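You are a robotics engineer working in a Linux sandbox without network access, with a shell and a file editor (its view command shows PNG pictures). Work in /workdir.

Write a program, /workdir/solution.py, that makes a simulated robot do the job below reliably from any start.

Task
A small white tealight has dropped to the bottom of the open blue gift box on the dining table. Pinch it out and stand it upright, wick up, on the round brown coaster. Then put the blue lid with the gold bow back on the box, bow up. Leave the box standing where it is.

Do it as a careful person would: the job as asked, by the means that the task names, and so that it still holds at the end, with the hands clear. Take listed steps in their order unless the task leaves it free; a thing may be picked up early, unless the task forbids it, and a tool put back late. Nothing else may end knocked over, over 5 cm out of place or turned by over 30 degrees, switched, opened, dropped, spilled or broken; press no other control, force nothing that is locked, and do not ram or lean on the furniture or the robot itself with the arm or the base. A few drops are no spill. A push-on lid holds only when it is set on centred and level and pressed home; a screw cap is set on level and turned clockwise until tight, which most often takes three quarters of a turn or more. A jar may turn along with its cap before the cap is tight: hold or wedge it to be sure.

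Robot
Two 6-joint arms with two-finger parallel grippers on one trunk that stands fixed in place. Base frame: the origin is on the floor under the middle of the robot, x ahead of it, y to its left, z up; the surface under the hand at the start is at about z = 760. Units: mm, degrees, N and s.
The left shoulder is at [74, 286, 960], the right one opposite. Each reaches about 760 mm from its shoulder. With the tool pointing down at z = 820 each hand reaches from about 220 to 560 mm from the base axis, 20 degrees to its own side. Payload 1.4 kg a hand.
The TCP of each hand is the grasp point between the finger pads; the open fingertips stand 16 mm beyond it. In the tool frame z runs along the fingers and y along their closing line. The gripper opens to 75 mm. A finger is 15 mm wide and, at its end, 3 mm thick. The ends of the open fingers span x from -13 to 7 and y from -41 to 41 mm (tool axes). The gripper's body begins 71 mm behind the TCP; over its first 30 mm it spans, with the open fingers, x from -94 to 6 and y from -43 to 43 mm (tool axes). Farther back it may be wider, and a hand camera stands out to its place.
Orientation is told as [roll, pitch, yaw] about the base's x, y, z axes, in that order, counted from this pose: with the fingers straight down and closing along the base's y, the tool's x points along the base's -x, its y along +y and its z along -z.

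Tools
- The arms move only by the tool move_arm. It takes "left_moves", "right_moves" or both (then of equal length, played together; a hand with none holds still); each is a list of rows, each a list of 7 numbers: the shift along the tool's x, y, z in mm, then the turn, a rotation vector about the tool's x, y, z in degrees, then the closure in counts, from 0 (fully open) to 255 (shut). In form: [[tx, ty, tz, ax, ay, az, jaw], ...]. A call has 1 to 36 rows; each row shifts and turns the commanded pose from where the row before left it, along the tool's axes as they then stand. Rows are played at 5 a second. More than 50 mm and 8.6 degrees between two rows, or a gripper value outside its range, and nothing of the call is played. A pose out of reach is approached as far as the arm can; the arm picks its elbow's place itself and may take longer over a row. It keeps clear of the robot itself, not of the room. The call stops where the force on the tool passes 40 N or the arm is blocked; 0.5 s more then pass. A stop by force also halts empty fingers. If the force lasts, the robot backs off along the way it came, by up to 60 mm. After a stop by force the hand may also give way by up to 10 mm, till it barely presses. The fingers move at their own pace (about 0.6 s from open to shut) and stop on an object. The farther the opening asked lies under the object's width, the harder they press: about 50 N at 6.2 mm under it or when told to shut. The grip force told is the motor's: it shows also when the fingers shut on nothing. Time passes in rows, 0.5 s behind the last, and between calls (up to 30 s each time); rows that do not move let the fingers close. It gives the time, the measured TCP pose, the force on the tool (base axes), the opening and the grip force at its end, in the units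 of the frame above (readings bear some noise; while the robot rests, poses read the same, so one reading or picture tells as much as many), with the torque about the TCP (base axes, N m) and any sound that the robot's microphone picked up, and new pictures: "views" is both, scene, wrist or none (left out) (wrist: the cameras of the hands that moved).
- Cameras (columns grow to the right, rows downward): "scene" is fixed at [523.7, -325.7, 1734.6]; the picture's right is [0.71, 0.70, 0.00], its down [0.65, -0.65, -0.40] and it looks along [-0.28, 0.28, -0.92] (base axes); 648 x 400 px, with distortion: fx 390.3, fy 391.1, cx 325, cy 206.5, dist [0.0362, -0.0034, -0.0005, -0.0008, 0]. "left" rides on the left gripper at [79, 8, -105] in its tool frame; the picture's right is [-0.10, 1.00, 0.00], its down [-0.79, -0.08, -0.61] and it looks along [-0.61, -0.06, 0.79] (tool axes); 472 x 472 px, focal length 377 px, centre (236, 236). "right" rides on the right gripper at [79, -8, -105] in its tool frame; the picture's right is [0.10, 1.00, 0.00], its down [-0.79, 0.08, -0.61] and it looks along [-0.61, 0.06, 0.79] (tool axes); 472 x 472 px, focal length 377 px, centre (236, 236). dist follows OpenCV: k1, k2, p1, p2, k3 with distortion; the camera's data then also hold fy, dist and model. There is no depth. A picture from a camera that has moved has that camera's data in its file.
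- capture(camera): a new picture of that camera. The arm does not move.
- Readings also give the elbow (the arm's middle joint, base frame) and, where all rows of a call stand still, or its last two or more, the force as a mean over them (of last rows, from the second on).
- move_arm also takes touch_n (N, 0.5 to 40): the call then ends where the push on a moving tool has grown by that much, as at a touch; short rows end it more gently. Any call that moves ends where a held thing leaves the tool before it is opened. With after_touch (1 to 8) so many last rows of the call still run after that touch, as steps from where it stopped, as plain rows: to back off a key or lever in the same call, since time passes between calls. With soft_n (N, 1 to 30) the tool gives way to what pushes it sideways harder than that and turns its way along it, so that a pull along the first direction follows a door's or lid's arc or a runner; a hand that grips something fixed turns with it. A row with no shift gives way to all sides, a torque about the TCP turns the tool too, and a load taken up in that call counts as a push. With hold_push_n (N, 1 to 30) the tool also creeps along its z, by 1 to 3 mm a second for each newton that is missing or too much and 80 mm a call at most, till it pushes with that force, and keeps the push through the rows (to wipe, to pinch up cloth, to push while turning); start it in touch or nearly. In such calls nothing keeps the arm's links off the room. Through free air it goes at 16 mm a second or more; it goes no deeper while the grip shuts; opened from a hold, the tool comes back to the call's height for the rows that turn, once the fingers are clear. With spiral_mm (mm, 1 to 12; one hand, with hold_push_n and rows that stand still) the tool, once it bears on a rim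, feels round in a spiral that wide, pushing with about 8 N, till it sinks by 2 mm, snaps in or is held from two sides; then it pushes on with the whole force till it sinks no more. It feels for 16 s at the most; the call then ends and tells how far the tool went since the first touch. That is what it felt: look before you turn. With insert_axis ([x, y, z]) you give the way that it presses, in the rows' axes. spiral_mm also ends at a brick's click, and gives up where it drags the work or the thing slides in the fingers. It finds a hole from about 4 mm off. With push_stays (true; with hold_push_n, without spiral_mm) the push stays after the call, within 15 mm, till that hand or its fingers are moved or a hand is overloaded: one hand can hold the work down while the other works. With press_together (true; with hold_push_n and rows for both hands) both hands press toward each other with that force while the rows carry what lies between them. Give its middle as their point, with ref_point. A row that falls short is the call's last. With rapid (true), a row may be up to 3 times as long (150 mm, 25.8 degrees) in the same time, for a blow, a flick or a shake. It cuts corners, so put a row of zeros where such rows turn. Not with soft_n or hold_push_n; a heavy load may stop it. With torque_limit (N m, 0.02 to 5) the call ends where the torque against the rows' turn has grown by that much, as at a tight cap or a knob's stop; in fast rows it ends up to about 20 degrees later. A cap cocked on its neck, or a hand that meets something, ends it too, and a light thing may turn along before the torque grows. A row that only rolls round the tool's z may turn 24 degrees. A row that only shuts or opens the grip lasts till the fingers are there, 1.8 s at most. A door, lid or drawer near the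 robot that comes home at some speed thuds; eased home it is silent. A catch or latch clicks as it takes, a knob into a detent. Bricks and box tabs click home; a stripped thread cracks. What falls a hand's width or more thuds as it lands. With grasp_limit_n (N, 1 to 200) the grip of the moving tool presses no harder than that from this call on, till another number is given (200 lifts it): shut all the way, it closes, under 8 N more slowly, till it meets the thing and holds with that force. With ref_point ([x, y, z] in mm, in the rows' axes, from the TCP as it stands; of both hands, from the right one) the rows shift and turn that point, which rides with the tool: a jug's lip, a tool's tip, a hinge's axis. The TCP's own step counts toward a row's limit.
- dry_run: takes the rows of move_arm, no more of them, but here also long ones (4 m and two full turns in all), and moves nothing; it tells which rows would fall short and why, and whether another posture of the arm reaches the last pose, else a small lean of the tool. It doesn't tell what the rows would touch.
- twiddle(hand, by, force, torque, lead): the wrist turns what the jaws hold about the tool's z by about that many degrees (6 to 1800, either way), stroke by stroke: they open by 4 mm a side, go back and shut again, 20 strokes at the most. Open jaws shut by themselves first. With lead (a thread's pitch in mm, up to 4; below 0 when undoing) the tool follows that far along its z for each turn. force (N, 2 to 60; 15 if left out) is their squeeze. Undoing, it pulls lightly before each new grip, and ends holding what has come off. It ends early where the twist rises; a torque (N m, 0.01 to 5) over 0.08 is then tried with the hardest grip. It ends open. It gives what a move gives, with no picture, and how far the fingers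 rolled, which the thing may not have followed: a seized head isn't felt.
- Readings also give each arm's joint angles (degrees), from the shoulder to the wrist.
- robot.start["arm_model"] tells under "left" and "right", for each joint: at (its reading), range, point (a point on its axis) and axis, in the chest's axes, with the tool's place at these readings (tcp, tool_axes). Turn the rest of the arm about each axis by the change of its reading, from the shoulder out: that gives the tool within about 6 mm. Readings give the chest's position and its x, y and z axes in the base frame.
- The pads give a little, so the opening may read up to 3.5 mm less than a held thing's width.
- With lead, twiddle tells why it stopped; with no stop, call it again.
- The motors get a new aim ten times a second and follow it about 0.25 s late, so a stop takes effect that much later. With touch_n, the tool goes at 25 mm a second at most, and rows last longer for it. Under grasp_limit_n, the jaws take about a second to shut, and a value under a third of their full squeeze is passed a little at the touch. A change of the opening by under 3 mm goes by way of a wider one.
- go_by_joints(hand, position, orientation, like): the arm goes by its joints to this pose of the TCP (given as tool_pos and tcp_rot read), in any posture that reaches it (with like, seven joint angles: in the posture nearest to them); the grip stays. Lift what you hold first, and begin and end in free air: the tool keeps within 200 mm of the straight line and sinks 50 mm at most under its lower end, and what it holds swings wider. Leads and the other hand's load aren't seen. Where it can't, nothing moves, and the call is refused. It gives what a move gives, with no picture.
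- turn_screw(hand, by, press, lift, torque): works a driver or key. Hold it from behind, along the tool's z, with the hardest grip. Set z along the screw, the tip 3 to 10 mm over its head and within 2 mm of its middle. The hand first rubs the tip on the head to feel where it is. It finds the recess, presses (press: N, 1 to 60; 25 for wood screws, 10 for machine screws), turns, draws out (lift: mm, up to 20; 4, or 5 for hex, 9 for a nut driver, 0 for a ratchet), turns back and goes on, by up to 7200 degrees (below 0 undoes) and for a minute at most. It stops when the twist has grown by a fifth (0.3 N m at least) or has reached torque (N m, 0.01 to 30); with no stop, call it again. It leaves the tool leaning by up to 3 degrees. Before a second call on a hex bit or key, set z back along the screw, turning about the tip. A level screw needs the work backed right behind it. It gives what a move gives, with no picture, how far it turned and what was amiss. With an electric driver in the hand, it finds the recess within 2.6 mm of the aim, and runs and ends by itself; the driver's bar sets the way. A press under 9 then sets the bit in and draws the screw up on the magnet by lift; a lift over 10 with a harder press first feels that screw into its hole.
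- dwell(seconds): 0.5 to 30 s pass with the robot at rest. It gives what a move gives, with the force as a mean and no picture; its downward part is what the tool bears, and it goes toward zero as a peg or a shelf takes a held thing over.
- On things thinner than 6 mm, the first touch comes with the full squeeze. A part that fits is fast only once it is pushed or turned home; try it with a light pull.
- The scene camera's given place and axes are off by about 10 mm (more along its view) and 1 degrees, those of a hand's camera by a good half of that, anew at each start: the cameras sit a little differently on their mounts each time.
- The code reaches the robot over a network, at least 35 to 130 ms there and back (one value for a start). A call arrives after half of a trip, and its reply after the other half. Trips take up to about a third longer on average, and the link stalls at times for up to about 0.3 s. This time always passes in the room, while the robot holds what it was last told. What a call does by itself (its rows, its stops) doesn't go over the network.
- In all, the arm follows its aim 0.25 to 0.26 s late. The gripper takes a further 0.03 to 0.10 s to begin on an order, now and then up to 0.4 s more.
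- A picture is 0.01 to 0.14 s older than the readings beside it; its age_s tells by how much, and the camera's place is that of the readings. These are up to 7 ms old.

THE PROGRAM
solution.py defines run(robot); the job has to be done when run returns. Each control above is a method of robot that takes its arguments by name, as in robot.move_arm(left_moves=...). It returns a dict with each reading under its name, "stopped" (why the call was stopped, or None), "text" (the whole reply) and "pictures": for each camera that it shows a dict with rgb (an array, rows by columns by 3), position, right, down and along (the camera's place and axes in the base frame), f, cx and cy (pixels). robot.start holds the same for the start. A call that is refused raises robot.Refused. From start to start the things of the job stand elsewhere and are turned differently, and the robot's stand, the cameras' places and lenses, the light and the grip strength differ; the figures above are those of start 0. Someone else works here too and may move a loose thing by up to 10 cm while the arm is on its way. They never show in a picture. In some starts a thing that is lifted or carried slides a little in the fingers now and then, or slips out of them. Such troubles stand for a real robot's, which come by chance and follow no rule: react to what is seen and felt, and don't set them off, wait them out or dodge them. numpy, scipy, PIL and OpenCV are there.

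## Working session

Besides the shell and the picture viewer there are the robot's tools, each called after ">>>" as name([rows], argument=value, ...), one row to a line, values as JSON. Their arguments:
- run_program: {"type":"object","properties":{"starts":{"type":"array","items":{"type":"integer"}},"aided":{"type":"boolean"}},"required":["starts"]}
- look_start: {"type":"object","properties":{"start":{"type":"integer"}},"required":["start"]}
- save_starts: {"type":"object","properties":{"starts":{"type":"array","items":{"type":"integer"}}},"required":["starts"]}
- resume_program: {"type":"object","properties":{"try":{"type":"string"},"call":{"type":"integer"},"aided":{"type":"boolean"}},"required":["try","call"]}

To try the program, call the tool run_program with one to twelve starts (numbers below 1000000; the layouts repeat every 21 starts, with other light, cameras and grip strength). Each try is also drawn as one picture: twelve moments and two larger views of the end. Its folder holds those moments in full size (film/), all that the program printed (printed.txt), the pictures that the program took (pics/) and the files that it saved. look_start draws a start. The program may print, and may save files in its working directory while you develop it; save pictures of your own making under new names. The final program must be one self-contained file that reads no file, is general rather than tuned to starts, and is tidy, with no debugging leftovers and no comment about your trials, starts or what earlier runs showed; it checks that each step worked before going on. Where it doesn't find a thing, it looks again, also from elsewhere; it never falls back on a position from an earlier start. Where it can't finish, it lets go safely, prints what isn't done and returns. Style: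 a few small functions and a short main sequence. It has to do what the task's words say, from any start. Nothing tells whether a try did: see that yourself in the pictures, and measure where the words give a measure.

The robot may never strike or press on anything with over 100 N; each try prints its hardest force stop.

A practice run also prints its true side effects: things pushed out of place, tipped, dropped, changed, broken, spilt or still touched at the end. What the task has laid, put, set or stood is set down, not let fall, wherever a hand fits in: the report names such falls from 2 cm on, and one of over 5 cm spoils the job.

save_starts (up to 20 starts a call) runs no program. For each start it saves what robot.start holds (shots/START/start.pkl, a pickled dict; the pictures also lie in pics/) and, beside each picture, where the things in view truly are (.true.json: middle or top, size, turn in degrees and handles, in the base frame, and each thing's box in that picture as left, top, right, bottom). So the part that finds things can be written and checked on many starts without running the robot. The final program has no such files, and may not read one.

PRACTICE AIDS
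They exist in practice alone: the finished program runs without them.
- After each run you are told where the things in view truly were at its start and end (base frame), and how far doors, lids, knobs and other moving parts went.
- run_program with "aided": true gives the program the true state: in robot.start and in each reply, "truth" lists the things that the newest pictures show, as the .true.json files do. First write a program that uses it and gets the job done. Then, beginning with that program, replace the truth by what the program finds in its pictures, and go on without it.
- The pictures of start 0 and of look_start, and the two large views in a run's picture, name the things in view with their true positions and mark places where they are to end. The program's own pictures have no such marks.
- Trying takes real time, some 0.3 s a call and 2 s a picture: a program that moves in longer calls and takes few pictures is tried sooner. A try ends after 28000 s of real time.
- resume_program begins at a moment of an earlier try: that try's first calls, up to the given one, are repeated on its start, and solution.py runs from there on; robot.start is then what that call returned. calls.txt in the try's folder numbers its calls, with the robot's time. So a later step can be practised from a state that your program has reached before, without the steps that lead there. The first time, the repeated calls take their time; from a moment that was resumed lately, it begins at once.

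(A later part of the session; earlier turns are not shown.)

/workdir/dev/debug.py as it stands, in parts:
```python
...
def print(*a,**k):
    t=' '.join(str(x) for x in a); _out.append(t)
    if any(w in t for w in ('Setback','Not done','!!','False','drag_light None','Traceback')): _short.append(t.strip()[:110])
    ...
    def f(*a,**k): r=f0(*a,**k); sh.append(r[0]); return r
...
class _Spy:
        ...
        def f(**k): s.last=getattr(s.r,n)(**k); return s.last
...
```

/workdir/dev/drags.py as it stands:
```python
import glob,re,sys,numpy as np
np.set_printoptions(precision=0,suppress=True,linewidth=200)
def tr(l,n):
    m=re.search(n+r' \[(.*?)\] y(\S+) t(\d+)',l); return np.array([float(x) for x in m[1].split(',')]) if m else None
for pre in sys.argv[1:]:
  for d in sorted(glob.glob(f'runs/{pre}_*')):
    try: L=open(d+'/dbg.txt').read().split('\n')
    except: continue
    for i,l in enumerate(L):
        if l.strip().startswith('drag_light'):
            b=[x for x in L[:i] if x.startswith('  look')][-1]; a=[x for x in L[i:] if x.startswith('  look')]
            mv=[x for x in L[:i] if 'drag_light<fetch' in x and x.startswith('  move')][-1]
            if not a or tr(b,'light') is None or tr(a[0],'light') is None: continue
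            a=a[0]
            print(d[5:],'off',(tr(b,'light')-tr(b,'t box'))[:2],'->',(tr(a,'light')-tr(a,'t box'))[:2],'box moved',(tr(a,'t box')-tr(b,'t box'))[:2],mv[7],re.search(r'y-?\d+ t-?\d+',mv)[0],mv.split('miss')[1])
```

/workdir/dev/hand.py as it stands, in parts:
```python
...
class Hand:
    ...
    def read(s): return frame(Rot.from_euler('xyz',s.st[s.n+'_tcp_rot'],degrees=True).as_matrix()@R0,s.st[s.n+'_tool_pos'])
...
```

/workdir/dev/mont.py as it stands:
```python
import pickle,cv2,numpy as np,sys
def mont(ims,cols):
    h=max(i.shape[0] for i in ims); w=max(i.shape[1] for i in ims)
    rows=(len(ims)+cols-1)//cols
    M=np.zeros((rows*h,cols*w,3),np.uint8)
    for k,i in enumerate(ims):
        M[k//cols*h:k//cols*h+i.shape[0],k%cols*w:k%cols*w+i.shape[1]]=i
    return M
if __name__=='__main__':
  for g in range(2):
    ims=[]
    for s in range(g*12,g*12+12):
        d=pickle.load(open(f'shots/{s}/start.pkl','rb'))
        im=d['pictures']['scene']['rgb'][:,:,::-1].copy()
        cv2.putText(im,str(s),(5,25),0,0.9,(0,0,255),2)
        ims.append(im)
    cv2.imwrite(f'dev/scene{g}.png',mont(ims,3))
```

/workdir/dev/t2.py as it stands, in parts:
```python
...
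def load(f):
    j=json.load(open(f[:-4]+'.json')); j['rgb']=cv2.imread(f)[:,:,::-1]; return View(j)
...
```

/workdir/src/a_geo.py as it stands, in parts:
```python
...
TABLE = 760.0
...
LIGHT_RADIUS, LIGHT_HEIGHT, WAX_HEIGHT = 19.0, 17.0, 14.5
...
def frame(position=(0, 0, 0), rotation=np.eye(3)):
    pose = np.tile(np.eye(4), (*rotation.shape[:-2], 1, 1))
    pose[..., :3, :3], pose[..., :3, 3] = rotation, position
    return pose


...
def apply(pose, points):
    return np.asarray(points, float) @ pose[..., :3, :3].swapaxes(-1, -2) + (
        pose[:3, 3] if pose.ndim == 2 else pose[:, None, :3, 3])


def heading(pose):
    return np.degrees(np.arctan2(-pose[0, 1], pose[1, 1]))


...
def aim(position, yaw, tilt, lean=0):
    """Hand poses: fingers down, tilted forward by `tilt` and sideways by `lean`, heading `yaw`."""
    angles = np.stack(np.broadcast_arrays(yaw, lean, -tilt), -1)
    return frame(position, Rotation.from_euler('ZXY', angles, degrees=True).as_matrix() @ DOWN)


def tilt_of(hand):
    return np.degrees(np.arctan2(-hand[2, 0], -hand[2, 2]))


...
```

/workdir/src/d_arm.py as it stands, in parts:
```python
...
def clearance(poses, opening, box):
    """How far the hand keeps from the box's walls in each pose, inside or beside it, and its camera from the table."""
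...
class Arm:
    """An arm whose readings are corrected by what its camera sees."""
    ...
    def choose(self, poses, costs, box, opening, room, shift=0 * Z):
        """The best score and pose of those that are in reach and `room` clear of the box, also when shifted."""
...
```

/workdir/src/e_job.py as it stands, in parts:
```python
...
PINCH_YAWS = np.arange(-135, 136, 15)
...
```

>>> run_program(starts=[64,74,75,76,77,78], aided=true)

```text
start 64: the program ran to its end; ended at 111 s after 90 calls; force stops 0; side effects: none; picture: runs/026_start64/film.png
truly, at the start (base frame, mm): tealight middle [520.0, -162.0, 772.0], turned -90.0 degrees; coaster top [570.0, -339.0, 766.0], turned 52.0 degrees; box lid middle [517.0, 78.0, 786.0], turned 38.0 degrees; gift box middle [520.0, -162.0, 808.0], turned -90.0 degrees; napkin ring middle [370.0, -282.0, 774.0], turned -90.0 degrees; coaster middle [570.0, -339.0, 763.0], turned 52.0 degrees
truly, at the end (base frame, mm): tealight middle [516.0, -179.0, 772.0], turned -93.0 degrees; coaster top [570.0, -339.0, 766.0], turned 52.0 degrees; box lid middle [517.0, 78.0, 786.0], turned 38.0 degrees; gift box middle [520.0, -162.0, 808.0], turned -90.0 degrees; coaster middle [570.0, -339.0, 763.0], turned 52.0 degrees; napkin ring middle [370.0, -282.0, 774.0], turned -90.0 degrees; deer figurine middle [765.0, 126.0, 845.0], turned 118.0 degrees
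pinch_light False; drag_light None

start 74: the program ran to its end; ended at 120 s after 88 calls; force stops 0; side effects: none; picture: runs/026_start74/film.png
truly, at the start (base frame, mm): tealight middle [520.0, -196.0, 772.0], turned -90.0 degrees; coaster top [469.0, -428.0, 766.0], turned 5.0 degrees; box lid middle [436.0, 78.0, 786.0], turned 39.0 degrees; gift box middle [520.0, -196.0, 808.0], turned -90.0 degrees; napkin ring middle [370.0, -316.0, 774.0], turned -90.0 degrees; coaster middle [469.0, -428.0, 763.0], turned 5.0 degrees
truly, at the end (base frame, mm): tealight middle [495.0, -196.0, 772.0], turned -89.0 degrees; coaster top [469.0, -428.0, 766.0], turned 5.0 degrees; box lid middle [436.0, 78.0, 786.0], turned 39.0 degrees; gift box middle [520.0, -196.0, 808.0], turned -90.0 degrees; napkin ring middle [370.0, -316.0, 774.0], turned -90.0 degrees; coaster middle [469.0, -428.0, 763.0], turned 5.0 degrees; deer figurine middle [765.0, 126.0, 845.0], turned 118.0 degrees
drag_light None

start 75: the program ran to its end; ended at 124 s after 101 calls; force stops 0; side effects: none; picture: runs/026_start75/film.png
truly, at the start (base frame, mm): tealight middle [536.0, 0.0, 772.0], turned -90.0 degrees; coaster top [625.0, -285.0, 766.0], turned -2.0 degrees; box lid middle [504.0, 328.0, 786.0], turned 74.0 degrees; gift box middle [536.0, 0.0, 808.0], turned -90.0 degrees; napkin ring middle [386.0, -120.0, 774.0], turned -90.0 degrees
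truly, at the end (base frame, mm): tealight middle [544.0, 6.0, 772.0], turned -90.0 degrees; coaster top [625.0, -285.0, 766.0], turned -2.0 degrees; box lid middle [504.0, 328.0, 786.0], turned 74.0 degrees; gift box middle [534.0, 0.0, 808.0], turned -90.0 degrees; napkin ring middle [386.0, -120.0, 774.0], turned -90.0 degrees; coaster middle [625.0, -285.0, 763.0], turned -2.0 degrees; deer figurine middle [815.0, 176.0, 845.0], turned 118.0 degrees
drag_light None; drag_light None

start 76: the program ran to its end; ended at 131 s after 101 calls; force stops 0; side effects: none; picture: runs/026_start76/film.png
truly, at the start (base frame, mm): tealight middle [470.0, 145.0, 772.0], turned -90.0 degrees; coaster top [345.0, -79.0, 766.0], turned 108.0 degrees; box lid middle [458.0, 462.0, 786.0], turned 118.0 degrees; gift box middle [470.0, 145.0, 808.0], turned -90.0 degrees; coaster middle [345.0, -79.0, 763.0], turned 108.0 degrees; napkin ring middle [320.0, 25.0, 774.0], turned -90.0 degrees
truly, at the end (base frame, mm): tealight middle [487.0, 131.0, 772.0], turned -100.0 degrees; coaster top [345.0, -79.0, 766.0], turned 108.0 degrees; box lid middle [458.0, 462.0, 786.0], turned 118.0 degrees; gift box middle [477.0, 139.0, 808.0], turned -92.0 degrees; napkin ring middle [320.0, 25.0, 774.0], turned -90.0 degrees; deer figurine middle [715.0, 226.0, 845.0], turned 118.0 degrees; coaster middle [345.0, -79.0, 763.0], turned 108.0 degrees; small snowy fir tree middle [735.0, 374.0, 950.0], turned -115.0 degrees; footed jar middle [740.0, 410.0, 829.0], turned -90.0 degrees; jar lid middle [642.0, 500.0, 816.0], turned -10.0 degrees
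drag_light None; drag_light None

start 77: the program ran to its end; ended at 105 s after 80 calls; force stops 0; side effects: none; picture: runs/026_start77/film.png
truly, at the start (base frame, mm): tealight middle [520.0, -34.0, 772.0], turned -90.0 degrees; coaster top [482.0, -285.0, 766.0], turned -150.0 degrees; box lid middle [416.0, 226.0, 786.0], turned -20.0 degrees; gift box middle [520.0, -34.0, 808.0], turned -90.0 degrees; napkin ring middle [370.0, -154.0, 774.0], turned -90.0 degrees; coaster middle [482.0, -285.0, 763.0], turned -150.0 degrees
truly, at the end (base frame, mm): tealight middle [533.0, -42.0, 772.0], turned -92.0 degrees; coaster top [482.0, -285.0, 766.0], turned -150.0 degrees; box lid middle [416.0, 226.0, 786.0], turned -20.0 degrees; gift box middle [520.0, -34.0, 808.0], turned -90.0 degrees; napkin ring middle [370.0, -154.0, 774.0], turned -90.0 degrees; coaster middle [482.0, -285.0, 763.0], turned -150.0 degrees; deer figurine middle [765.0, 226.0, 845.0], turned 118.0 degrees
drag_light None

start 78: the program ran to its end; ended at 188 s after 147 calls; force stops 0; side effects: tealight tipped; picture: runs/026_start78/film.png
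truly, at the start (base frame, mm): tealight middle [520.0, 192.0, 772.0], turned -90.0 degrees; coaster top [469.0, -104.0, 766.0], turned 157.0 degrees; box lid middle [505.0, 431.0, 786.0], turned -38.0 degrees; gift box middle [520.0, 192.0, 808.0], turned -90.0 degrees; napkin ring middle [370.0, 72.0, 774.0], turned -90.0 degrees; coaster middle [469.0, -104.0, 763.0], turned 157.0 degrees
truly, at the end (base frame, mm): tealight middle [523.0, 183.0, 783.0], turned -130.0 degrees; coaster top [469.0, -104.0, 766.0], turned 157.0 degrees; box lid middle [502.0, 405.0, 786.0], turned -34.0 degrees; gift box middle [516.0, 189.0, 808.0], turned -89.0 degrees; napkin ring middle [370.0, 72.0, 774.0], turned -90.0 degrees; coaster middle [469.0, -104.0, 763.0], turned 157.0 degrees; jar lid middle [692.0, 450.0, 816.0], turned -10.0 degrees
drag_light None; drag_light None; pinch_light False; Setback the tealight has gone; Setback the tealight has gone; Setback the tealight has gone
```

```bash
cd /workdir; python dev/drags.py 026; grep "send cmd" runs/026_*/dbg.txt | cut -c10-200; grep -c "no scatter" runs/026_*/dbg.txt
```

```text
026_start64 off [-29. -31.] -> [ -3. -17.] box moved [0. 0.] r y-2 t16  [-2.1  1.1 -0.9] w 7.0
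026_start74 off [ 40. -27.] -> [11. -2.] box moved [0. 0.] r y74 t22  [-1.   2.  -1.5] w 7.9
026_start75 off [ 21. -28.] -> [9. 2.] box moved [0. 0.] r y-4 t38  [-3.   3.  -1.3] w 8.8
026_start75 off [40. -6.] -> [10.  5.] box moved [-2.  0.] r y-4 t44  [-1.4  1.9 -2.2] w 8.1
026_start76 off [24. 38.] -> [9. 2.] box moved [0. 0.] l y-13 t29  [-1.5 -3.4 -2. ] w 7.5
026_start76 off [ 35. -45.] -> [ 9. -9.] box moved [-2.  1.] l y12 t34  [-0.6  1.4 -1.8] w 8.8
026_start77 off [ 36. -36.] -> [10. -1.] box moved [0. 0.] r y9 t34  [-2.6  2.9 -1.4] w 8.7
026_start78 off [ 24. -22.] -> [ 24. -23.] box moved [-2.  0.] l y-93 t30  [ 0.3  0.5 -0.3] w 7.8
026_start78 off [ 24. -23.] -> [ 7. -6.] box moved [ 0. -1.] l y-92 t30  [0.3 0.9 0.1] w 7.3
start64/dbg.txt:    send cmd [  2.9   2.8 -14.6] went [ 1.7  0.4 -7.7] tipz 19.4 F [-6.0, -2.4, 4.5]
start64/dbg.txt:    send cmd [17.9 17.4  0. ] went [17.2 11.1  0.2] tipz 19.6 F [-8.6, -3.5, 4.1]
start64/dbg.txt:    send cmd [ 8.2 13.6  0. ] went [11.2 12.1  0.5] tipz 20.1 F [-7.4, -3.5, 2.7]
start74/dbg.txt:    send cmd [ -3.3   2.2 -15.5] went [-0.4  1.6 -6.9] tipz 21.0 F [2.8, -0.5, 6.8]
start74/dbg.txt:    send cmd [-20.8  13.8   0. ] went [-2.9  5.4  1.3] tipz 22.5 F [6.1, -1.5, 3.3]
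start74/dbg.txt:    send cmd [-21.9  12.1   0. ] went [-18.2  14.8   0.4] tipz 23.0 F [4.6, -1.1, 3.2]
start74/dbg.txt:    send cmd [-12.8   2.4   0. ] went [-11.6   5.7   0.2] tipz 23.3 F [6.6, 0.8, 3.2]
start75/dbg.txt:    send cmd [ -2.3   3.3 -16.2] went [ 1.4  3.8 -6. ] tipz 22.2 F [-1.7, -1.2, 5.6]
start75/dbg.txt:    send cmd [-14.5  20.4   0. ] went [-8.1 15.9 -0.1] tipz 22.2 F [-4.5, -6.0, 2.5]
start75/dbg.txt:    send cmd [-8.8  7.9  0. ] went [-7.2 10.7  0.6] tipz 22.8 F [2.6, -0.2, 2.8]
start75/dbg.txt:    send cmd [ -3.9   0.7 -16.8] went [ 1.9  2.4 -7.9] tipz 20.8 F [-2.5, -1.7, 5.4]
start75/dbg.txt:    send cmd [-24.6   4.4   0. ] went [-12.7   4.1   0.4] tipz 21.5 F [6.1, 2.6, 1.5]
start75/dbg.txt:    send cmd [-21.9   2.1   0. ] went [-21.5   3.7   0. ] tipz 21.5 F [5.6, 2.7, 1.7]
start76/dbg.txt:    send cmd [ -2.1  -3.4 -14.4] went [ 1.9 -1.3 -5.8] tipz 20.8 F [-3.1, 0.8, 6.1]
start76/dbg.txt:    send cmd [-13.2 -21.3   0. ] went [ -5.9 -18.9   0.3] tipz 21.3 F [1.5, 1.0, 4.5]
start76/dbg.txt:    send cmd [-14.3 -13.7   0. ] went [ -7.9 -12.9   0. ] tipz 21.5 F [3.3, -1.3, 3.5]
start76/dbg.txt:    send cmd [-6.3 -0.8  0. ] went [-4.  -3.8  0.3] tipz 21.8 F [4.9, -0.1, 3.7]
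start76/dbg.txt:    send cmd [ -2.5   3.1 -13.6] went [ 3.2 -0.8 -3.6] tipz 22.3 F [-1.2, 0.0, 4.8]
start76/dbg.txt:    send cmd [-15.8  19.4   0. ] went [-4.9 11.5  0.3] tipz 22.9 F [5.8, -3.7, 0.6]
start76/dbg.txt:    send cmd [-17.6  17.8   0. ] went [-16.8  18.6  -0.5] tipz 22.5 F [3.9, -1.0, 0.8]
start76/dbg.txt:    send cmd [-8.5  7.   0. ] went [-7.5  8.  -0.3] tipz 22.2 F [3.3, -2.9, 1.2]
start77/dbg.txt:    send cmd [ -2.7   3.  -15.2] went [ 1.6  1.5 -4.7] tipz 22.7 F [0.3, -0.3, 4.6]
start77/dbg.txt:    send cmd [-16.9  18.5   0. ] went [-5.   9.2  0.1] tipz 23.1 F [6.8, 2.1, 4.5]
start77/dbg.txt:    send cmd [-18.3  17.1   0. ] went [-15.8  20.7   0.6] tipz 23.6 F [4.5, 1.8, 1.9]
start77/dbg.txt:    send cmd [-7.3  0.9  0. ] went [-6.5  3.7 -0.3] tipz 23.3 F [6.1, 2.6, 4.4]
start78/dbg.txt:    send cmd [ -2.8   2.8 -12.8] went [-0.2  0.9 -4.2] tipz 20.6 F [-0.1, -0.2, 4.9]
start78/dbg.txt:    send cmd [-17.6  17.7   0. ] went [-7.8 13.  -0.3] tipz 20.5 F [3.7, -0.6, 3.8]
start78/dbg.txt:    send cmd [-11.5   6.4   0. ] went [-23.6  11.7 -15.1] tipz 5.1 F [5.1, -1.4, -1.2]
start78/dbg.txt:    send cmd [12.1 -5.3  0. ] went [ 9.4 -1.8  4.7] tipz 9.9 F [-4.4, 0.0, 0.5]
start78/dbg.txt:    send cmd [ -2.7   2.9 -13.9] went [-0.1  0.9 -5. ] tipz 20.9 F [2.6, -0.7, 6.2]
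start78/dbg.txt:    send cmd [-17.   18.4   0. ] went [-7.4 13.  -0.5] tipz 20.6 F [3.2, -1.1, 3.4]
start78/dbg.txt:    send cmd [-12.1   8.1   0. ] went [-22.   14.1 -15.3] tipz 5.0 F [5.0, -1.2, -0.5]
start78/dbg.txt:    send cmd [ 9.9 -6.   0. ] went [ 6.1 -1.6  4.5] tipz 9.5 F [-3.1, -0.1, 0.7]
runs/026_start64/dbg.txt:2
runs/026_start74/dbg.txt:1
runs/026_start75/dbg.txt:1
runs/026_start76/dbg.txt:1
runs/026_start77/dbg.txt:2
runs/026_start78/dbg.txt:2
```

```bash
cd /workdir; cat runs/026_start78/dbg.txt | sed -e 's/| x lid[^|]*//; s/| aster.*//' | cut -c1-190 | grep -v "correct\|track" | sed -n 8,120p
```

```text
  move r park<survey<_run t=16 [ 301.1 -327.1  956.6] y-4 t16 m50 miss [3.1 1.  2.7] w 75.0
    find_coaster [ 480.  -108.2  760. ] y-0.0 s0.0
  move l watch<look_into_box<locate_light t=18 [505.4 188.4 928.4] y-3 t10 m38 miss [-1.6 -2.6  2.6] w 75.0
  look 2 l watch<look_into_box<locate_light mount 1.00 light [520.0, 192.0, 772.0] y-90.0 t0 | t box [520.0, 192.0, 808.0] y-90.0 t0 
    find_light [-0.6  0.8  4. ] y-0.0 s0.0
  move l travel<drag_light<_scatter t=19 [530.4 190.7 910. ] y-3 t15 m43 miss [-1.2 -0.6  2.9] w 8.6
  move l travel<drag_light<_scatter t=21 [530.4 190.7 822.2] y-3 t15 m72 miss [1.  0.8 2.7] w 8.6
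  move l drag_light<_scatter<_run t=22 [530.4 190.7 801.2] y-3 t15 m76 miss [0.7 0.4 2. ] w 8.6
  move l drag_light<_scatter<_run t=27 [492.5 183.1 783.4] y-3 t15 m112 miss [-4.   1.3 -2.9] w 8.6
  move l watch<look_into_box<locate_light t=30 [504.8 190.5 928.4] y-3 t10 m38 miss [-0.1 -0.6  0.5] w 75.0
  look 3 l watch<look_into_box<locate_light mount 1.00 light [542.0, 168.0, 772.0] y-84.0 t0 | t box [518.0, 190.0, 808.0] y-90.0 t0 
    find_light [ 23.7 -21.7   4. ] y-0.0 s0.0
  move l watch<look_into_box<look_at_light t=34 [527.7 212.6 928.4] y-93 t10 m13 miss [-0.3  0.6  1.2] w 75.0
  look 4 l watch<look_into_box<look_at_light mount 1.00 light [542.0, 168.0, 772.0] y-84.0 t0 | t box [518.0, 190.0, 808.0] y-90.0 t0 
    find_light [ 24.  -21.5   4. ] y-0.0 s0.0
  move l travel<drag_light<fetch_light t=35 [546.  171.2 910. ] y-93 t30 m64 miss [-0.4  0.3 -3.2] w 7.8
  move l travel<drag_light<fetch_light t=36 [546.  171.2 821.1] y-93 t30 m72 miss [ 0.6 -0.9  0.5] w 7.8
  move l drag_light<fetch_light<_run t=38 [546.  171.2 800.1] y-93 t30 m72 miss [-0.1 -0.3  0.7] w 7.8
    send cmd [ -2.8   2.8 -12.8] went [-0.2  0.9 -4.2] tipz 20.6 F [-0.1, -0.2, 4.9]
    send cmd [-17.6  17.7   0. ] went [-7.8 13.  -0.3] tipz 20.5 F [3.7, -0.6, 3.8]
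    send cmd [-11.5   6.4   0. ] went [-23.6  11.7 -15.1] tipz 5.1 F [5.1, -1.4, -1.2]
    send cmd [12.1 -5.3  0. ] went [ 9.4 -1.8  4.7] tipz 9.9 F [-4.4, 0.0, 0.5]
  move l drag_light<fetch_light<_run t=44 [523.8 194.7 789. ] y-93 t30 m67 miss [ 0.3  0.5 -0.3] w 7.8
    drag_light None
  move l watch<look_into_box<locate_light t=48 [504.9 187.  928.4] y-3 t10 m42 miss [-1.   0.3  0.6] w 75.0
  look 5 l watch<look_into_box<locate_light mount 1.00 light [540.0, 167.0, 772.0] y-84.0 t0 | t box [516.0, 190.0, 808.0] y-89.0 t0 
    find_light [ 24.4 -23.4   4. ] y-0.0 s0.0
  move l watch<look_into_box<look_at_light t=52 [524.7 211.5 928.4] y-92 t10 m15 miss [-1.  -0.1  1.4] w 75.0
  look 6 l watch<look_into_box<look_at_light mount 1.00 light [540.0, 167.0, 772.0] y-84.0 t0 | t box [516.0, 190.0, 808.0] y-89.0 t0 
    find_light [ 24.  -23.8   4. ] y-0.0 s0.0
  move l travel<drag_light<fetch_light t=53 [544.1 169.5 910. ] y-92 t30 m67 miss [ 1.4  0.5 -1.3] w 7.3
  move l travel<drag_light<fetch_light t=55 [544.1 169.5 821.1] y-92 t30 m74 miss [-0.2 -0.9  0.8] w 7.3
  move l drag_light<fetch_light<_run t=56 [544.1 169.5 800.1] y-92 t30 m74 miss [0.9 0.3 1.8] w 7.3
    send cmd [ -2.7   2.9 -13.9] went [-0.1  0.9 -5. ] tipz 20.9 F [2.6, -0.7, 6.2]
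    send cmd [-17.   18.4   0. ] went [-7.4 13.  -0.5] tipz 20.6 F [3.2, -1.1, 3.4]
    send cmd [-12.1   8.1   0. ] went [-22.   14.1 -15.3] tipz 5.0 F [5.0, -1.2, -0.5]
    send cmd [ 9.9 -6.   0. ] went [ 6.1 -1.6  4.5] tipz 9.5 F [-3.1, -0.1, 0.7]
  move l drag_light<fetch_light<_run t=62 [521.7 196.2 788.6] y-92 t30 m69 miss [0.3 0.9 0.1] w 7.3
    drag_light None
  move l watch<look_into_box<locate_light t=67 [502.8 187.  928.4] y-2 t10 m42 miss [-0.9  0.9  0.2] w 75.0
  look 7 l watch<look_into_box<locate_light mount 1.00 light [523.0, 183.0, 783.0] y-130.0 t90 | t box [516.0, 189.0, 808.0] y-89.0 t0 
    find_light None
  move l watch<look_into_box<locate_light t=69 [509.2 167.9 928.4] y53 t10 m20 miss [-0.6  0.4  1.5] w 75.0
  look 8 l watch<look_into_box<locate_light mount 1.00 light [523.0, 183.0, 783.0] y-130.0 t90 | t box [516.0, 189.0, 808.0] y-89.0 t0 
    find_light None
  move l watch<look_into_box<locate_light t=73 [507.8 204.6 928.4] y-58 t10 m29 miss [-0.1 -2.4 -7. ] w 75.0
  look 9 l watch<look_into_box<locate_light mount 1.00 light [523.0, 183.0, 783.0] y-130.0 t90 | t box [516.0, 189.0, 808.0] y-89.0 t0 
    find_light None
  move l park<locate_light<fetch_light t=76 [308.8 330.2 956.6] y0 t12 m60 miss [-0.9 -0.9  1. ] w 75.0
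    find_light None
    find_light None
  move l watch<search<locate_light t=77 [ 249.9  323.7 1012.3] y7 t-0 m11 miss [-1.9 -0.2  0.4] w 75.0
  look 10 l watch<search<locate_light mount 1.00 light [523.0, 183.0, 783.0] y-130.0 t90 | t box [516.0, 189.0, 808.0] y-89.0 t0 
    find_light [577.5 444.4 760. ] y-0.0 s0.0
  move l park<search<locate_light t=78 [308.8 330.2 956.6] y0 t12 m60 miss [ 0.1  0.5 -0.2] w 75.0
  move l watch<look_at_light<fetch_light t=81 [551.3 445.5 900. ] y-2 t14 m21 miss [-2.1  1.   1.4] w 75.0
  look 11 l watch<look_at_light<fetch_light mount 1.00 light [523.0, 183.0, 783.0] y-130.0 t90 | t box [516.0, 189.0, 808.0] y-89.0 t0 
    find_light [536.1 500.5 760. ] y-0.0 s0.0
  move l travel<pinch_light<fetch_light t=82 [529.2 500.8 910. ] y-2 t25 m58 miss [-1.   3.3  0.4] w 64.0
  move l travel<pinch_light<fetch_light t=83 [529.2 500.8 875. ] y-2 t25 m71 miss [0.6 3.  4.3] w 64.0
  move l pinch_light<fetch_light<_run t=85 [529.2 500.8 802. ] y-2 t25 m91 miss [0.8 0.1 0.2] w 64.0
  move l pinch_light<fetch_light<_run t=86 [529.2 500.8 780. ] y-2 t25 m95 miss [ 5.3  1.3 20.1] w 64.1
  grip l 0 -> 0.0
  grip l 64 -> 63.8
    pinch_light False
  move l watch<look_into_box<locate_light t=94 [502.9 186.9 928.4] y-2 t10 m43 miss [0.6 1.3 1.7] w 74.8
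  look 12 l watch<look_into_box<locate_light mount 1.00 light [523.0, 183.0, 783.0] y-130.0 t90 | t box [516.0, 189.0, 808.0] y-89.0 t0 
    find_light None
  move l watch<look_into_box<locate_light t=96 [509.3 169.4 928.4] y53 t10 m21 miss [ 0.2 -0.5  2.2] w 74.8
  look 13 l watch<look_into_box<locate_light mount 1.00 light [523.0, 183.0, 783.0] y-130.0 t90 | t box [516.0, 189.0, 808.0] y-89.0 t0 
    find_light None
  move l watch<look_into_box<locate_light t=100 [507.8 204.6 928.4] y-58 t10 m29 miss [-4.8 -0.6 -5.7] w 74.8
  look 14 l watch<look_into_box<locate_light mount 1.00 light [523.0, 183.0, 783.0] y-130.0 t90 | t box [516.0, 189.0, 808.0] y-89.0 t0 
    find_light None
  move l park<locate_light<fetch_light t=102 [309.1 330.  956.3] y0 t12 m60 miss [-1.2  1.5  1.1] w 74.8
    find_light None
    find_light None
  move l watch<search<locate_light t=104 [ 249.9  323.7 1012.3] y7 t-0 m12 miss [-2.2  0.3 -2.7] w 74.8
  look 15 l watch<search<locate_light mount 1.00 light [523.0, 183.0, 783.0] y-130.0 t90 | t box [516.0, 189.0, 808.0] y-89.0 t0 
    find_light [255.  142.5 760. ] y-0.0 s0.0
  move l park<search<locate_light t=105 [309.1 330.  956.3] y0 t12 m60 miss [-0.8 -0.  -0.1] w 74.8
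  move r watch<look_at_light<fetch_light t=109 [236.3 143.3 900. ] y-2 t10 m23 miss [0.1 0.1 3.2] w 75.0
  look 16 r watch<look_at_light<fetch_light mount 1.00 light [523.0, 183.0, 783.0] y-130.0 t90 | t box [516.0, 189.0, 808.0] y-89.0 t0 
    find_light None
  move r watch<look_at_light<fetch_light t=110 [280.2 124.8 900. ] y-17 t-15 m11 miss [2.3 0.5 4. ] w 75.0
  look 17 r watch<look_at_light<fetch_light mount 1.00 light [523.0, 183.0, 783.0] y-130.0 t90 | t box [516.0, 189.0, 808.0] y-89.0 t0 
    find_light None
Setback the tealight has gone
  move r park<retreat<clear t=114 [ 301.1 -327.1  956.6] y-4 t16 m50 miss [0.1 2.  2.1] w 75.0
  move l watch<look_into_box<locate_light t=117 [503.2 186.4 928.4] y-2 t10 m43 miss [0.  1.5 1.5] w 74.8
  look 18 l watch<look_into_box<locate_light mount 1.00 light [523.0, 183.0, 783.0] y-130.0 t90 | t box [516.0, 189.0, 808.0] y-89.0 t0 
    find_light None
  move l watch<look_into_box<locate_light t=119 [509.2 168.6 928.4] y53 t10 m21 miss [-0.9 -0.3  1.7] w 74.8
  look 19 l watch<look_into_box<locate_light mount 1.00 light [523.0, 183.0, 783.0] y-130.0 t90 | t box [516.0, 189.0, 808.0] y-89.0 t0 
    find_light None
  move l watch<look_into_box<locate_light t=123 [507.3 204.5 928.4] y-58 t10 m29 miss [-1.6 -0.5 -6.6] w 74.8
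  look 20 l watch<look_into_box<locate_light mount 1.00 light [523.0, 183.0, 783.0] y-130.0 t90 | t box [516.0, 189.0, 808.0] y-89.0 t0 
    find_light None
  move l park<locate_light<_scatter t=125 [308.4 329.9 956.7] y-0 t12 m60 miss [0.2 1.8 0.6] w 74.8
    find_light None
    find_light None
  move l watch<search<locate_light t=127 [ 249.9  323.7 1012.3] y7 t-0 m12 miss [-1.1  0.4  0. ] w 74.8
  look 21 l watch<search<locate_light mount 1.00 light [523.0, 183.0, 783.0] y-130.0 t90 | t box [516.0, 189.0, 808.0] y-89.0 t0 
    find_light [255.  142.5 760. ] y-0.0 s0.0
  move l park<search<locate_light t=128 [308.4 329.9 956.7] y-0 t12 m60 miss [-0.2  0.3  0.2] w 74.8
no scatter
  move l watch<look_into_box<locate_light t=130 [502.3 186.8 928.4] y-2 t10 m43 miss [ 0.2 -1.   2.1] w 74.8
  look 22 l watch<look_into_box<locate_light mount 1.00 light [523.0, 183.0, 783.0] y-130.0 t90 | t box [516.0, 189.0, 808.0] y-89.0 t0 
    find_light None
  move l watch<look_into_box<locate_light t=133 [508.6 168.5 928.4] y53 t10 m20 miss [-0.6  0.9  2.7] w 74.8
  look 23 l watch<look_into_box<locate_light mount 1.00 light [523.0, 183.0, 783.0] y-130.0 t90 | t box [516.0, 189.0, 808.0] y-89.0 t0 
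    find_light None
  move l watch<look_into_box<locate_light t=136 [506.6 204.4 928.4] y-58 t10 m29 miss [ 0.4 -1.9 -5.3] w 74.8
```

```bash
cd /workdir; cat dev/looks.py; python dev/looks.py 026_start78:7,10,11,15
```

```text
import sys,pickle,glob; sys.path.insert(0,'dev')
from mont import *
ims=[]
for spec in sys.argv[1:]:
    run,ns=spec.split(':'); L=pickle.load(open(glob.glob(f'runs/{run}/log.pkl')[0],'rb'))
    for n in ns.split(','):
        im=L[int(n)]['rgb'][::-1,::-1,::-1].copy(); cv2.putText(im,f'{run} {n}',(5,20),0,0.6,(0,0,255),2); ims.append(im)
cv2.imwrite('dev/w.png',mont(ims,min(4,len(ims))))
```

View /workdir/dev/w.png

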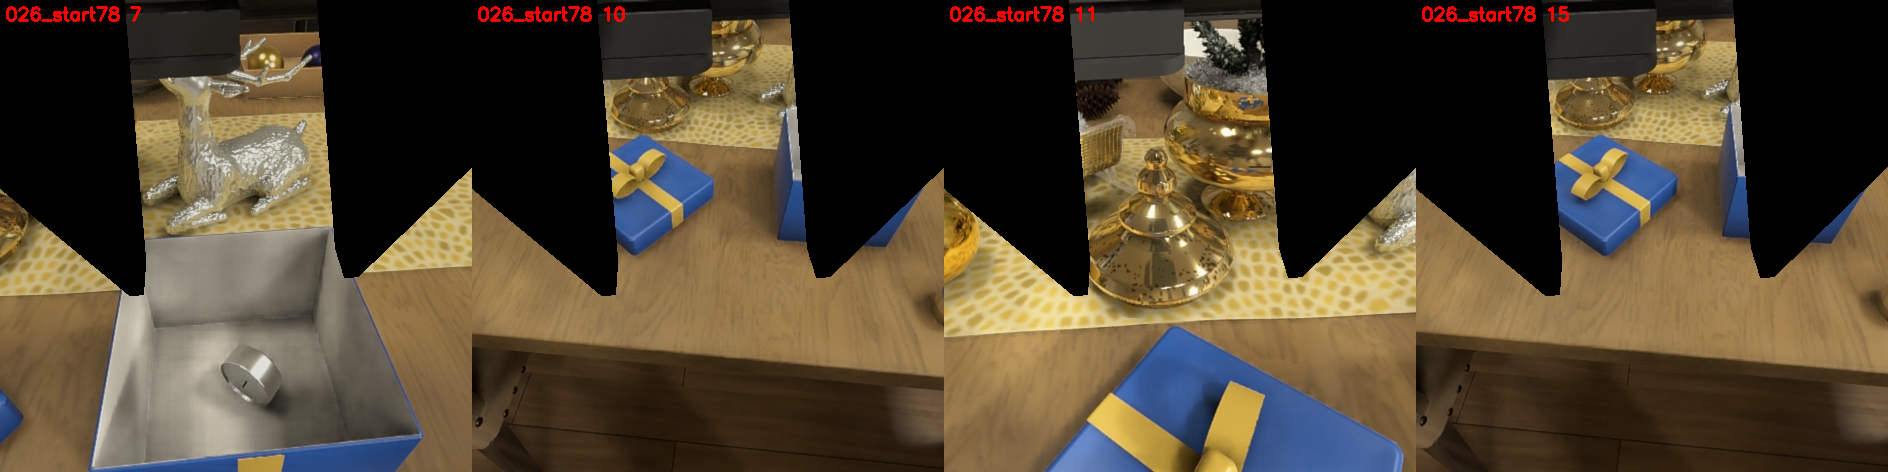

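```bash
cd /workdir; ls shots | tr '\n' ' '; cat > dev/dragmap.py <<'E'
import sys,pickle; sys.path.insert(0,'.')
import importlib.util
src=''.join(open(f'src/{n}.py').read() for n in ('a_geo','b_vis','c_disc','d_arm','e_job')); exec(src)
class R: pass
r=R(); r.start=pickle.load(open('shots/0/start.pkl','rb'))
arms=[Arm(r,'left'),Arm(r,'right')]
def plan(arm,light,box,d,op,frac=0.85):
    pull=(box-light)[:3,3]*[frac,frac,0]
    yaw,tilt,lean=np.array(list(product(PINCH_YAWS,range(-10,46,5),range(-25,26,5)))).T
    top=apply(light,LIGHT_HEIGHT*Z)+d*pull/norm(pull)
    poses=aim(top,yaw,tilt,lean)@frame((-5,0,-16))
    s,p=arm.choose(poses,(abs(tilt-15)+abs(lean))/10,box,op,-20,0.8*pull)
    g=min(clearance(p[None],op,box)[0],clearance((frame(0.8*pull)@p)[None],op,box)[0])
    return g,p
for bx,arm in (((520,192),0),((470,0),0),((520,-37),1),((417,0),1),((536,0),1),((520,-247),1)):
    box=frame([*bx,TABLE])
    for d,op in ((6,8),(-4,2),(-8,2)):
        out=[]
        for o in ((44,44),(44,0),(44,-44),(0,-44),(-44,-44),(-44,0),(-44,44),(0,44),(36,36),(36,-36),(25,40),(25,-40)):
            g,p=plan(arms[arm],box@frame([*o,4]),box,d,op); out.append('%4.1f(%4d,%3d)'%(g,heading(p),tilt_of(p)))
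        print(bx,arm,d,*out)
E
python dev/dragmap.py
```

```text
0 1 10 11 12 13 14 15 16 17 18 19 2 20 21 22 23 24 25 26 27 28 29 3 30 31 32 33 34 35 36 37 38 39 4 5 6 7 8 9 (520, 192) 0 6  3.3(   0, 35)  6.5( -90, 19)  3.3(   0, 35)  6.5(   0, 20) -0.2(   0, 15)  6.5( -89, 20) -0.2(   0, 15)  6.5(   0, 20)  5.9( -90, 14)  5.8( -14, 35)  5.4( -90, 15)  7.6( -90, 35)
(520, 192) 0 -4  0.6( -89, 10)  6.9( -75, 25)  0.6(  89, 10)  6.9( -15, 25)  0.6(   0,  9)  5.4( -89, 20)  0.6(   0,  9)  6.9(  15, 25)  2.1( -90, 14)  2.0(  75, 15)  4.4( -90, 10)  5.2(   0, 29)
(520, 192) 0 -8 -1.6( -89, 10)  6.6( -90, 25) -0.1(  14, 35)  6.6(   0, 25) -1.6(   0,  9)  0.2(   0,  5) -1.6(   0,  9)  6.6(   0, 25)  4.7( -14, 35)  4.7(  14, 35)  5.1(   0, 35)  5.1(   0, 35)
(470, 0) 0 6  3.3(   0, 35)  6.5( -90, 19)  3.3(   0, 35)  6.5(   0, 20)  2.1(-104, 40)  2.9(   0, 15) -0.9(   0, 14)  6.1(   0, 24)  5.9( -90, 14)  5.8( -75, 35)  4.6( -90, 14)  7.6( -90, 35)
(470, 0) 0 -4  0.6( -89, 10)  6.9( -75, 25)  1.0(-105, 35)  6.9( -15, 25)  0.6(   0,  9)  4.0( -89, 29)  0.6(   0,  9)  6.5(   0, 29)  2.0( -75, 15)  3.4( -89, 34)  5.2(   0, 29)  5.2(   0, 29)
(470, 0) 0 -8 -1.6( -89, 10)  6.6( -90, 25) -0.1(-105, 35)  6.6(   0, 25) -1.6(   0,  9)  5.6( -89, 29) -1.6(   0,  9)  6.6(   0, 25)  4.7( -14, 35)  4.7(  14, 35)  5.1(   0, 35)  5.1(   0, 35)
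(520, -37) 1 6  3.3(   0, 35)  6.0(   0, 35)  3.3(   0, 35)  6.1(   0, 24) -0.9(   0, 14)  2.3(   0, 14) -0.2(   0, 15)  6.1(   0, 24)  5.8(  14, 35)  5.8( -14, 35)  7.6(  90, 35)  6.2(  15, 24)
(520, -37) 1 -4  1.0( 105, 35)  6.9(  75, 25)  1.0(  14, 35)  6.5(   0, 29) -5.0(   0, 14) -0.2(   0,  9)  0.6(   0,  9)  6.9(  15, 25)  3.4(  89, 34)  2.0(  75, 15)  5.2(   0, 29)  5.3(  15, 29)
(520, -37) 1 -8 -0.1( 105, 35)  6.6(  90, 25) -0.1(  14, 35)  5.6(   0, 29) -7.9(   0, 14) -3.8(   0,  9) -1.6(   0,  9)  6.6(   0, 25)  4.7( -14, 35)  4.7(  14, 35)  5.1(   0, 35)  5.1(   0, 35)
(417, 0) 1 6  3.3(   0, 35)  6.5(  90, 19)  3.3(   0, 35)  6.5(   0, 20) -0.2(  90, 15)  6.5(  89, 20)  3.3(  90, 35)  6.5(   0, 20)  5.8(  75, 35)  5.9(  90, 14)  7.6(  90, 35)  5.4(  90, 15)
(417, 0) 1 -4  1.0( 105, 35)  6.9(  75, 25)  0.6(  89, 10)  6.9( -15, 25)  0.6(   0,  9)  6.9( 105, 25)  0.6(   0,  9)  6.9(  15, 25)  3.4(  89, 34)  2.6(  90, 10)  5.2(   0, 29)  4.4(  90, 10)
(417, 0) 1 -8 -0.1( -14, 35)  6.6(  90, 25) -1.6(  89, 10)  6.6(   0, 25) -1.6(  90, 10)  6.6(  89, 25) -1.6(   0,  9)  6.6(   0, 25)  4.7( -14, 35)  4.7(  14, 35)  5.1(   0, 35)  1.8(  90, 10)
(536, 0) 1 6  3.3(   0, 35)  5.4(   0, 40)  2.1( -14, 40)  5.2(   0, 30) -8.6(   0, 25)  1.0(   0, 15) -0.2(   0, 15)  5.9(   0, 29)  5.8(  14, 35)  5.8( -14, 35)  7.6(  90, 35)  5.1( -14, 35)
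(536, 0) 1 -4  1.0( -14, 35)  6.5(  90, 29)  1.0(  14, 35)  3.2(   0, 35) -10.8(   0, 19) -1.4(   0, 10) -2.9(  14, 14)  6.5(   0, 29)  2.5(  14, 40)  2.5(  15, 35)  5.3( -15, 29)  5.3(  15, 29)
(536, 0) 1 -8 -0.1( -14, 35)  6.6(  90, 25) -0.8(  14, 39)  4.2(   0, 35) -12.4(   0, 19) -4.5(   0, 10) -4.0(  14, 14)  6.6(   0, 25)  4.7( -14, 35)  4.7(  14, 35)  5.1(   0, 35)  3.4(   0, 35)
(520, -247) 1 6  3.3(   0, 35)  6.5(  90, 19)  3.3(   0, 35)  6.5(   0, 20) -0.2(   0, 15)  6.5(  89, 20) -0.2(   0, 15)  6.5(   0, 20)  5.9( -90, 14)  5.9(  90, 14)  7.6(  90, 35)  5.4(  90, 15)
(520, -247) 1 -4  0.6( -89, 10)  6.9( -75, 25)  0.6(  89, 10)  6.9( -15, 25)  0.6(   0,  9)  0.6(   0,  9)  0.6(   0,  9)  6.9(  15, 25)  2.6( -90, 10)  2.6(  90, 10)  5.2(   0, 29)  4.4(  90, 10)
(520, -247) 1 -8 -1.6( -89, 10)  6.6(  90, 25) -1.6(  89, 10)  6.6(   0, 25) -1.6(   0,  9)  0.2(   0,  5) -1.6(   0,  9)  6.6(   0, 25)  4.7( -14, 35)  4.7(  14, 35)  5.1(   0, 35)  5.1(   0, 35)
```

```bash
cd /workdir; cat > dev/dragmap.py <<'E'
import sys,pickle; sys.path.insert(0,'.')
src=''.join(open(f'src/{n}.py').read() for n in ('a_geo','b_vis','c_disc','d_arm','e_job')); exec(src)
class R: pass
r=R(); r.start=pickle.load(open('shots/0/start.pkl','rb'))
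arms=[Arm(r,'left'),Arm(r,'right')]
def plan(arm,light,box,d,op,L):
    way=(box-light)[:3,3]*[1,1,0]; n=norm(way); way/=n; pull=way*min(L,n*0.85)
    yaw,tilt,lean=np.array(list(product(PINCH_YAWS,range(-15,46,5),range(-25,26,5)))).T
    top=apply(light,LIGHT_HEIGHT*Z)+d*way
    poses=aim(top,yaw,tilt,lean)@frame((-4,0,-16))
    s,p=arm.choose(poses,(abs(tilt-15)+abs(lean))/20,box,op,-20,pull)
    g=min(clearance(p[None],op,box)[0],clearance((frame(pull)@p)[None],op,box)[0])
    return g,p
for bx,arm in (((520,192),0),((470,0),0),((520,-37),1),((417,0),1),((536,0),1),((520,-247),1)):
    box=frame([*bx,TABLE])
    for d,op,L in ((-4,0,15),(-4,0,22),(0,0,22)):
        out=[]
        for o in ((44,44),(44,0),(44,-44),(0,-44),(-44,-44),(-44,0),(-44,44),(0,44),(36,36),(-36,-36),(25,40),(-35,0)):
            g,p=plan(arms[arm],box@frame([*o,4]),box,d,op,L); out.append('%4.1f(%4d,%3d)'%(g,heading(p),tilt_of(p)))
        print(bx,arm,'%2d'%d,*out)
E
python dev/dragmap.py
```

```text
(520, 192) 0 -4  5.9( -90,  4) 10.6( -90, 25)  5.9(  90,  4) 10.6(   0, 25)  5.9(   0,  5)  4.5(   0,  5)  5.9(   0,  5) 10.6(   0, 25)  6.4( -89, 10)  6.4(   0,  9)  6.8( -14, 29)  7.4(   0,  9)
(520, 192) 0 -4  2.7( -90,  4) 10.6( -90, 25)  3.0(  14, 35) 10.6(   0, 25)  2.7(   0,  5)  6.2( -89, 20)  2.7(   0,  5) 10.6(   0, 25)  5.7( -14, 35)  4.1(   0, 10)  5.7(   0, 29)  9.0( -75, 20)
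(520, 192) 0  0  1.9( -89, 10)  9.6( -89, 24)  3.3(  14, 35)  9.6(   0, 25)  1.9(   0,  9)  9.6( -90, 24)  1.9(   0,  9)  9.6(   0, 25)  4.9( -90, 10)  4.9(   0, 10)  7.8( -15, 29)  9.7( -75, 20)
(470, 0) 0 -4  5.9( -90,  4) 10.6( -90, 25)  3.0(-105, 35) 10.6(   0, 25)  5.9(   0,  5) 10.6( -89, 25)  5.9(   0,  5) 10.6(   0, 25)  6.4( -89, 10)  6.4(   0,  9)  6.8( -14, 29)  8.3( -89, 24)
(470, 0) 0 -4  2.7( -90,  4) 10.6( -90, 25)  3.0(-105, 35) 10.6(   0, 25)  2.7(   0,  5) 10.6( -89, 25)  0.0(   0,  9) 10.6(   0, 25)  5.7( -14, 35)  5.7( -75, 35)  5.7(   0, 29)  8.3( -89, 24)
(470, 0) 0  0  3.3( -14, 35)  9.6( -89, 24)  3.3(  14, 35)  9.6(   0, 25)  1.9(   0,  9)  9.6( -90, 24)  1.9(   0,  9)  9.6(   0, 25)  4.3( -75, 15)  4.3( -14, 14)  7.8( -15, 29)  7.6( -90, 20)
(520, -37) 1 -4  3.0( -14, 35) 10.6(  90, 25)  5.4(  89,  5) 10.6(   0, 25)  0.0(   0,  9)  4.5(   0,  5)  5.4(   0,  5) 10.6(   0, 25)  7.1( 119, 29)  6.4(   0,  9)  6.8( -14, 29)  6.9(   0, 10)
(520, -37) 1 -4  3.0( -14, 35) 10.6(  90, 25)  2.7(  89,  5) 10.6(   0, 25)  0.0(   0,  9) -1.2(   0,  9)  2.7(   0,  5) 10.6(   0, 25)  5.7( -14, 35)  4.1(   0, 10)  5.7(   0, 29)  8.3(  89, 24)
(520, -37) 1  0  3.3( 105, 35)  9.6(  89, 24)  3.3(  14, 35)  9.6(   0, 25)  1.9(   0,  9)  1.9(   0,  9)  1.0(   0, 10)  9.6(   0, 25)  5.3( 105, 29)  3.3(   0, 14)  7.8( -15, 29)  7.6(  90, 20)
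(417, 0) 1 -4  3.0( -14, 35) 10.6(  90, 25)  5.9(  90,  4) 10.6(   0, 25)  5.9(   0,  5) 10.6(  89, 25)  5.9(   0,  5) 10.6(   0, 25)  7.1( -30, 29)  6.4(   0,  9)  6.8( -14, 29) 11.7( 105, 30)
(417, 0) 1 -4  3.0( -14, 35) 10.6(  90, 25)  2.7(  90,  4) 10.6(   0, 25)  2.3(   0,  5) 10.6(  89, 25)  2.7(   0,  5) 10.6(   0, 25)  5.7( -14, 35)  4.1(   0, 10)  5.7(   0, 29) 10.5(  90, 24)
(417, 0) 1  0  3.3( -14, 35)  9.6(  89, 24)  1.9(  89, 10)  9.6(   0, 25)  1.9(  90, 10)  9.6(  90, 24)  1.9(   0,  9)  9.6(   0, 25)  5.3( 105, 29)  4.9(   0, 10)  7.8( -15, 29)  9.7(  75, 20)
(536, 0) 1 -4  3.0( -14, 35) 10.4(  74, 30)  5.4(  89,  5)  8.6(   0, 29) -5.1(   0, 14) -1.2(   0,  9)  5.4(   0,  5) 10.6(   0, 25)  7.1( -30, 29)  1.1(   0, 14)  6.8( -14, 29)  4.1(   0,  9)
(536, 0) 1 -4  3.0( -14, 35) 10.6(  90, 25)  2.7(  89,  5)  8.6(   0, 29) -5.1(   0, 14) -1.2(   0,  9)  2.7(   0,  5) 10.6(   0, 25)  5.7( -14, 35) -1.8(   0, 15)  5.9( -15, 29) -1.5(   0, 15)
(536, 0) 1  0  3.3( -14, 35)  9.7(  90, 25)  2.9(  14, 35)  6.9(   0, 29) -2.9(   0, 14)  1.9(   0,  9)  0.2(  14, 14)  9.7(   0, 25)  5.3( -15, 29)  1.0(   0, 15)  7.8( -15, 29)  2.6(   0, 15)
(520, -247) 1 -4  5.9( -90,  4) 10.6(  90, 25)  5.9(  90,  4) 10.6(   0, 25)  5.9(   0,  5)  4.5(   0,  5)  5.9(   0,  5) 10.6(   0, 25)  6.4( -89, 10)  6.4(   0,  9)  6.8( -14, 29)  7.4(   0,  9)
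(520, -247) 1 -4  2.7( -90,  4) 10.6(  90, 25)  2.7(  90,  4) 10.6(   0, 25)  2.7(   0,  5)  6.2(  89, 20)  2.7(   0,  5) 10.6(   0, 25)  5.7( -14, 35)  4.1(   0, 10)  5.7(   0, 29)  9.0(  75, 20)
(520, -247) 1  0  3.3( -14, 35)  9.6(  89, 24)  1.9(  89, 10)  9.6(   0, 25)  1.9(   0,  9)  9.6(  90, 24)  1.9(   0,  9)  9.6(   0, 25)  4.9( -90, 10)  4.9(   0, 10)  7.8( -15, 29)  7.6(  90, 20)
```

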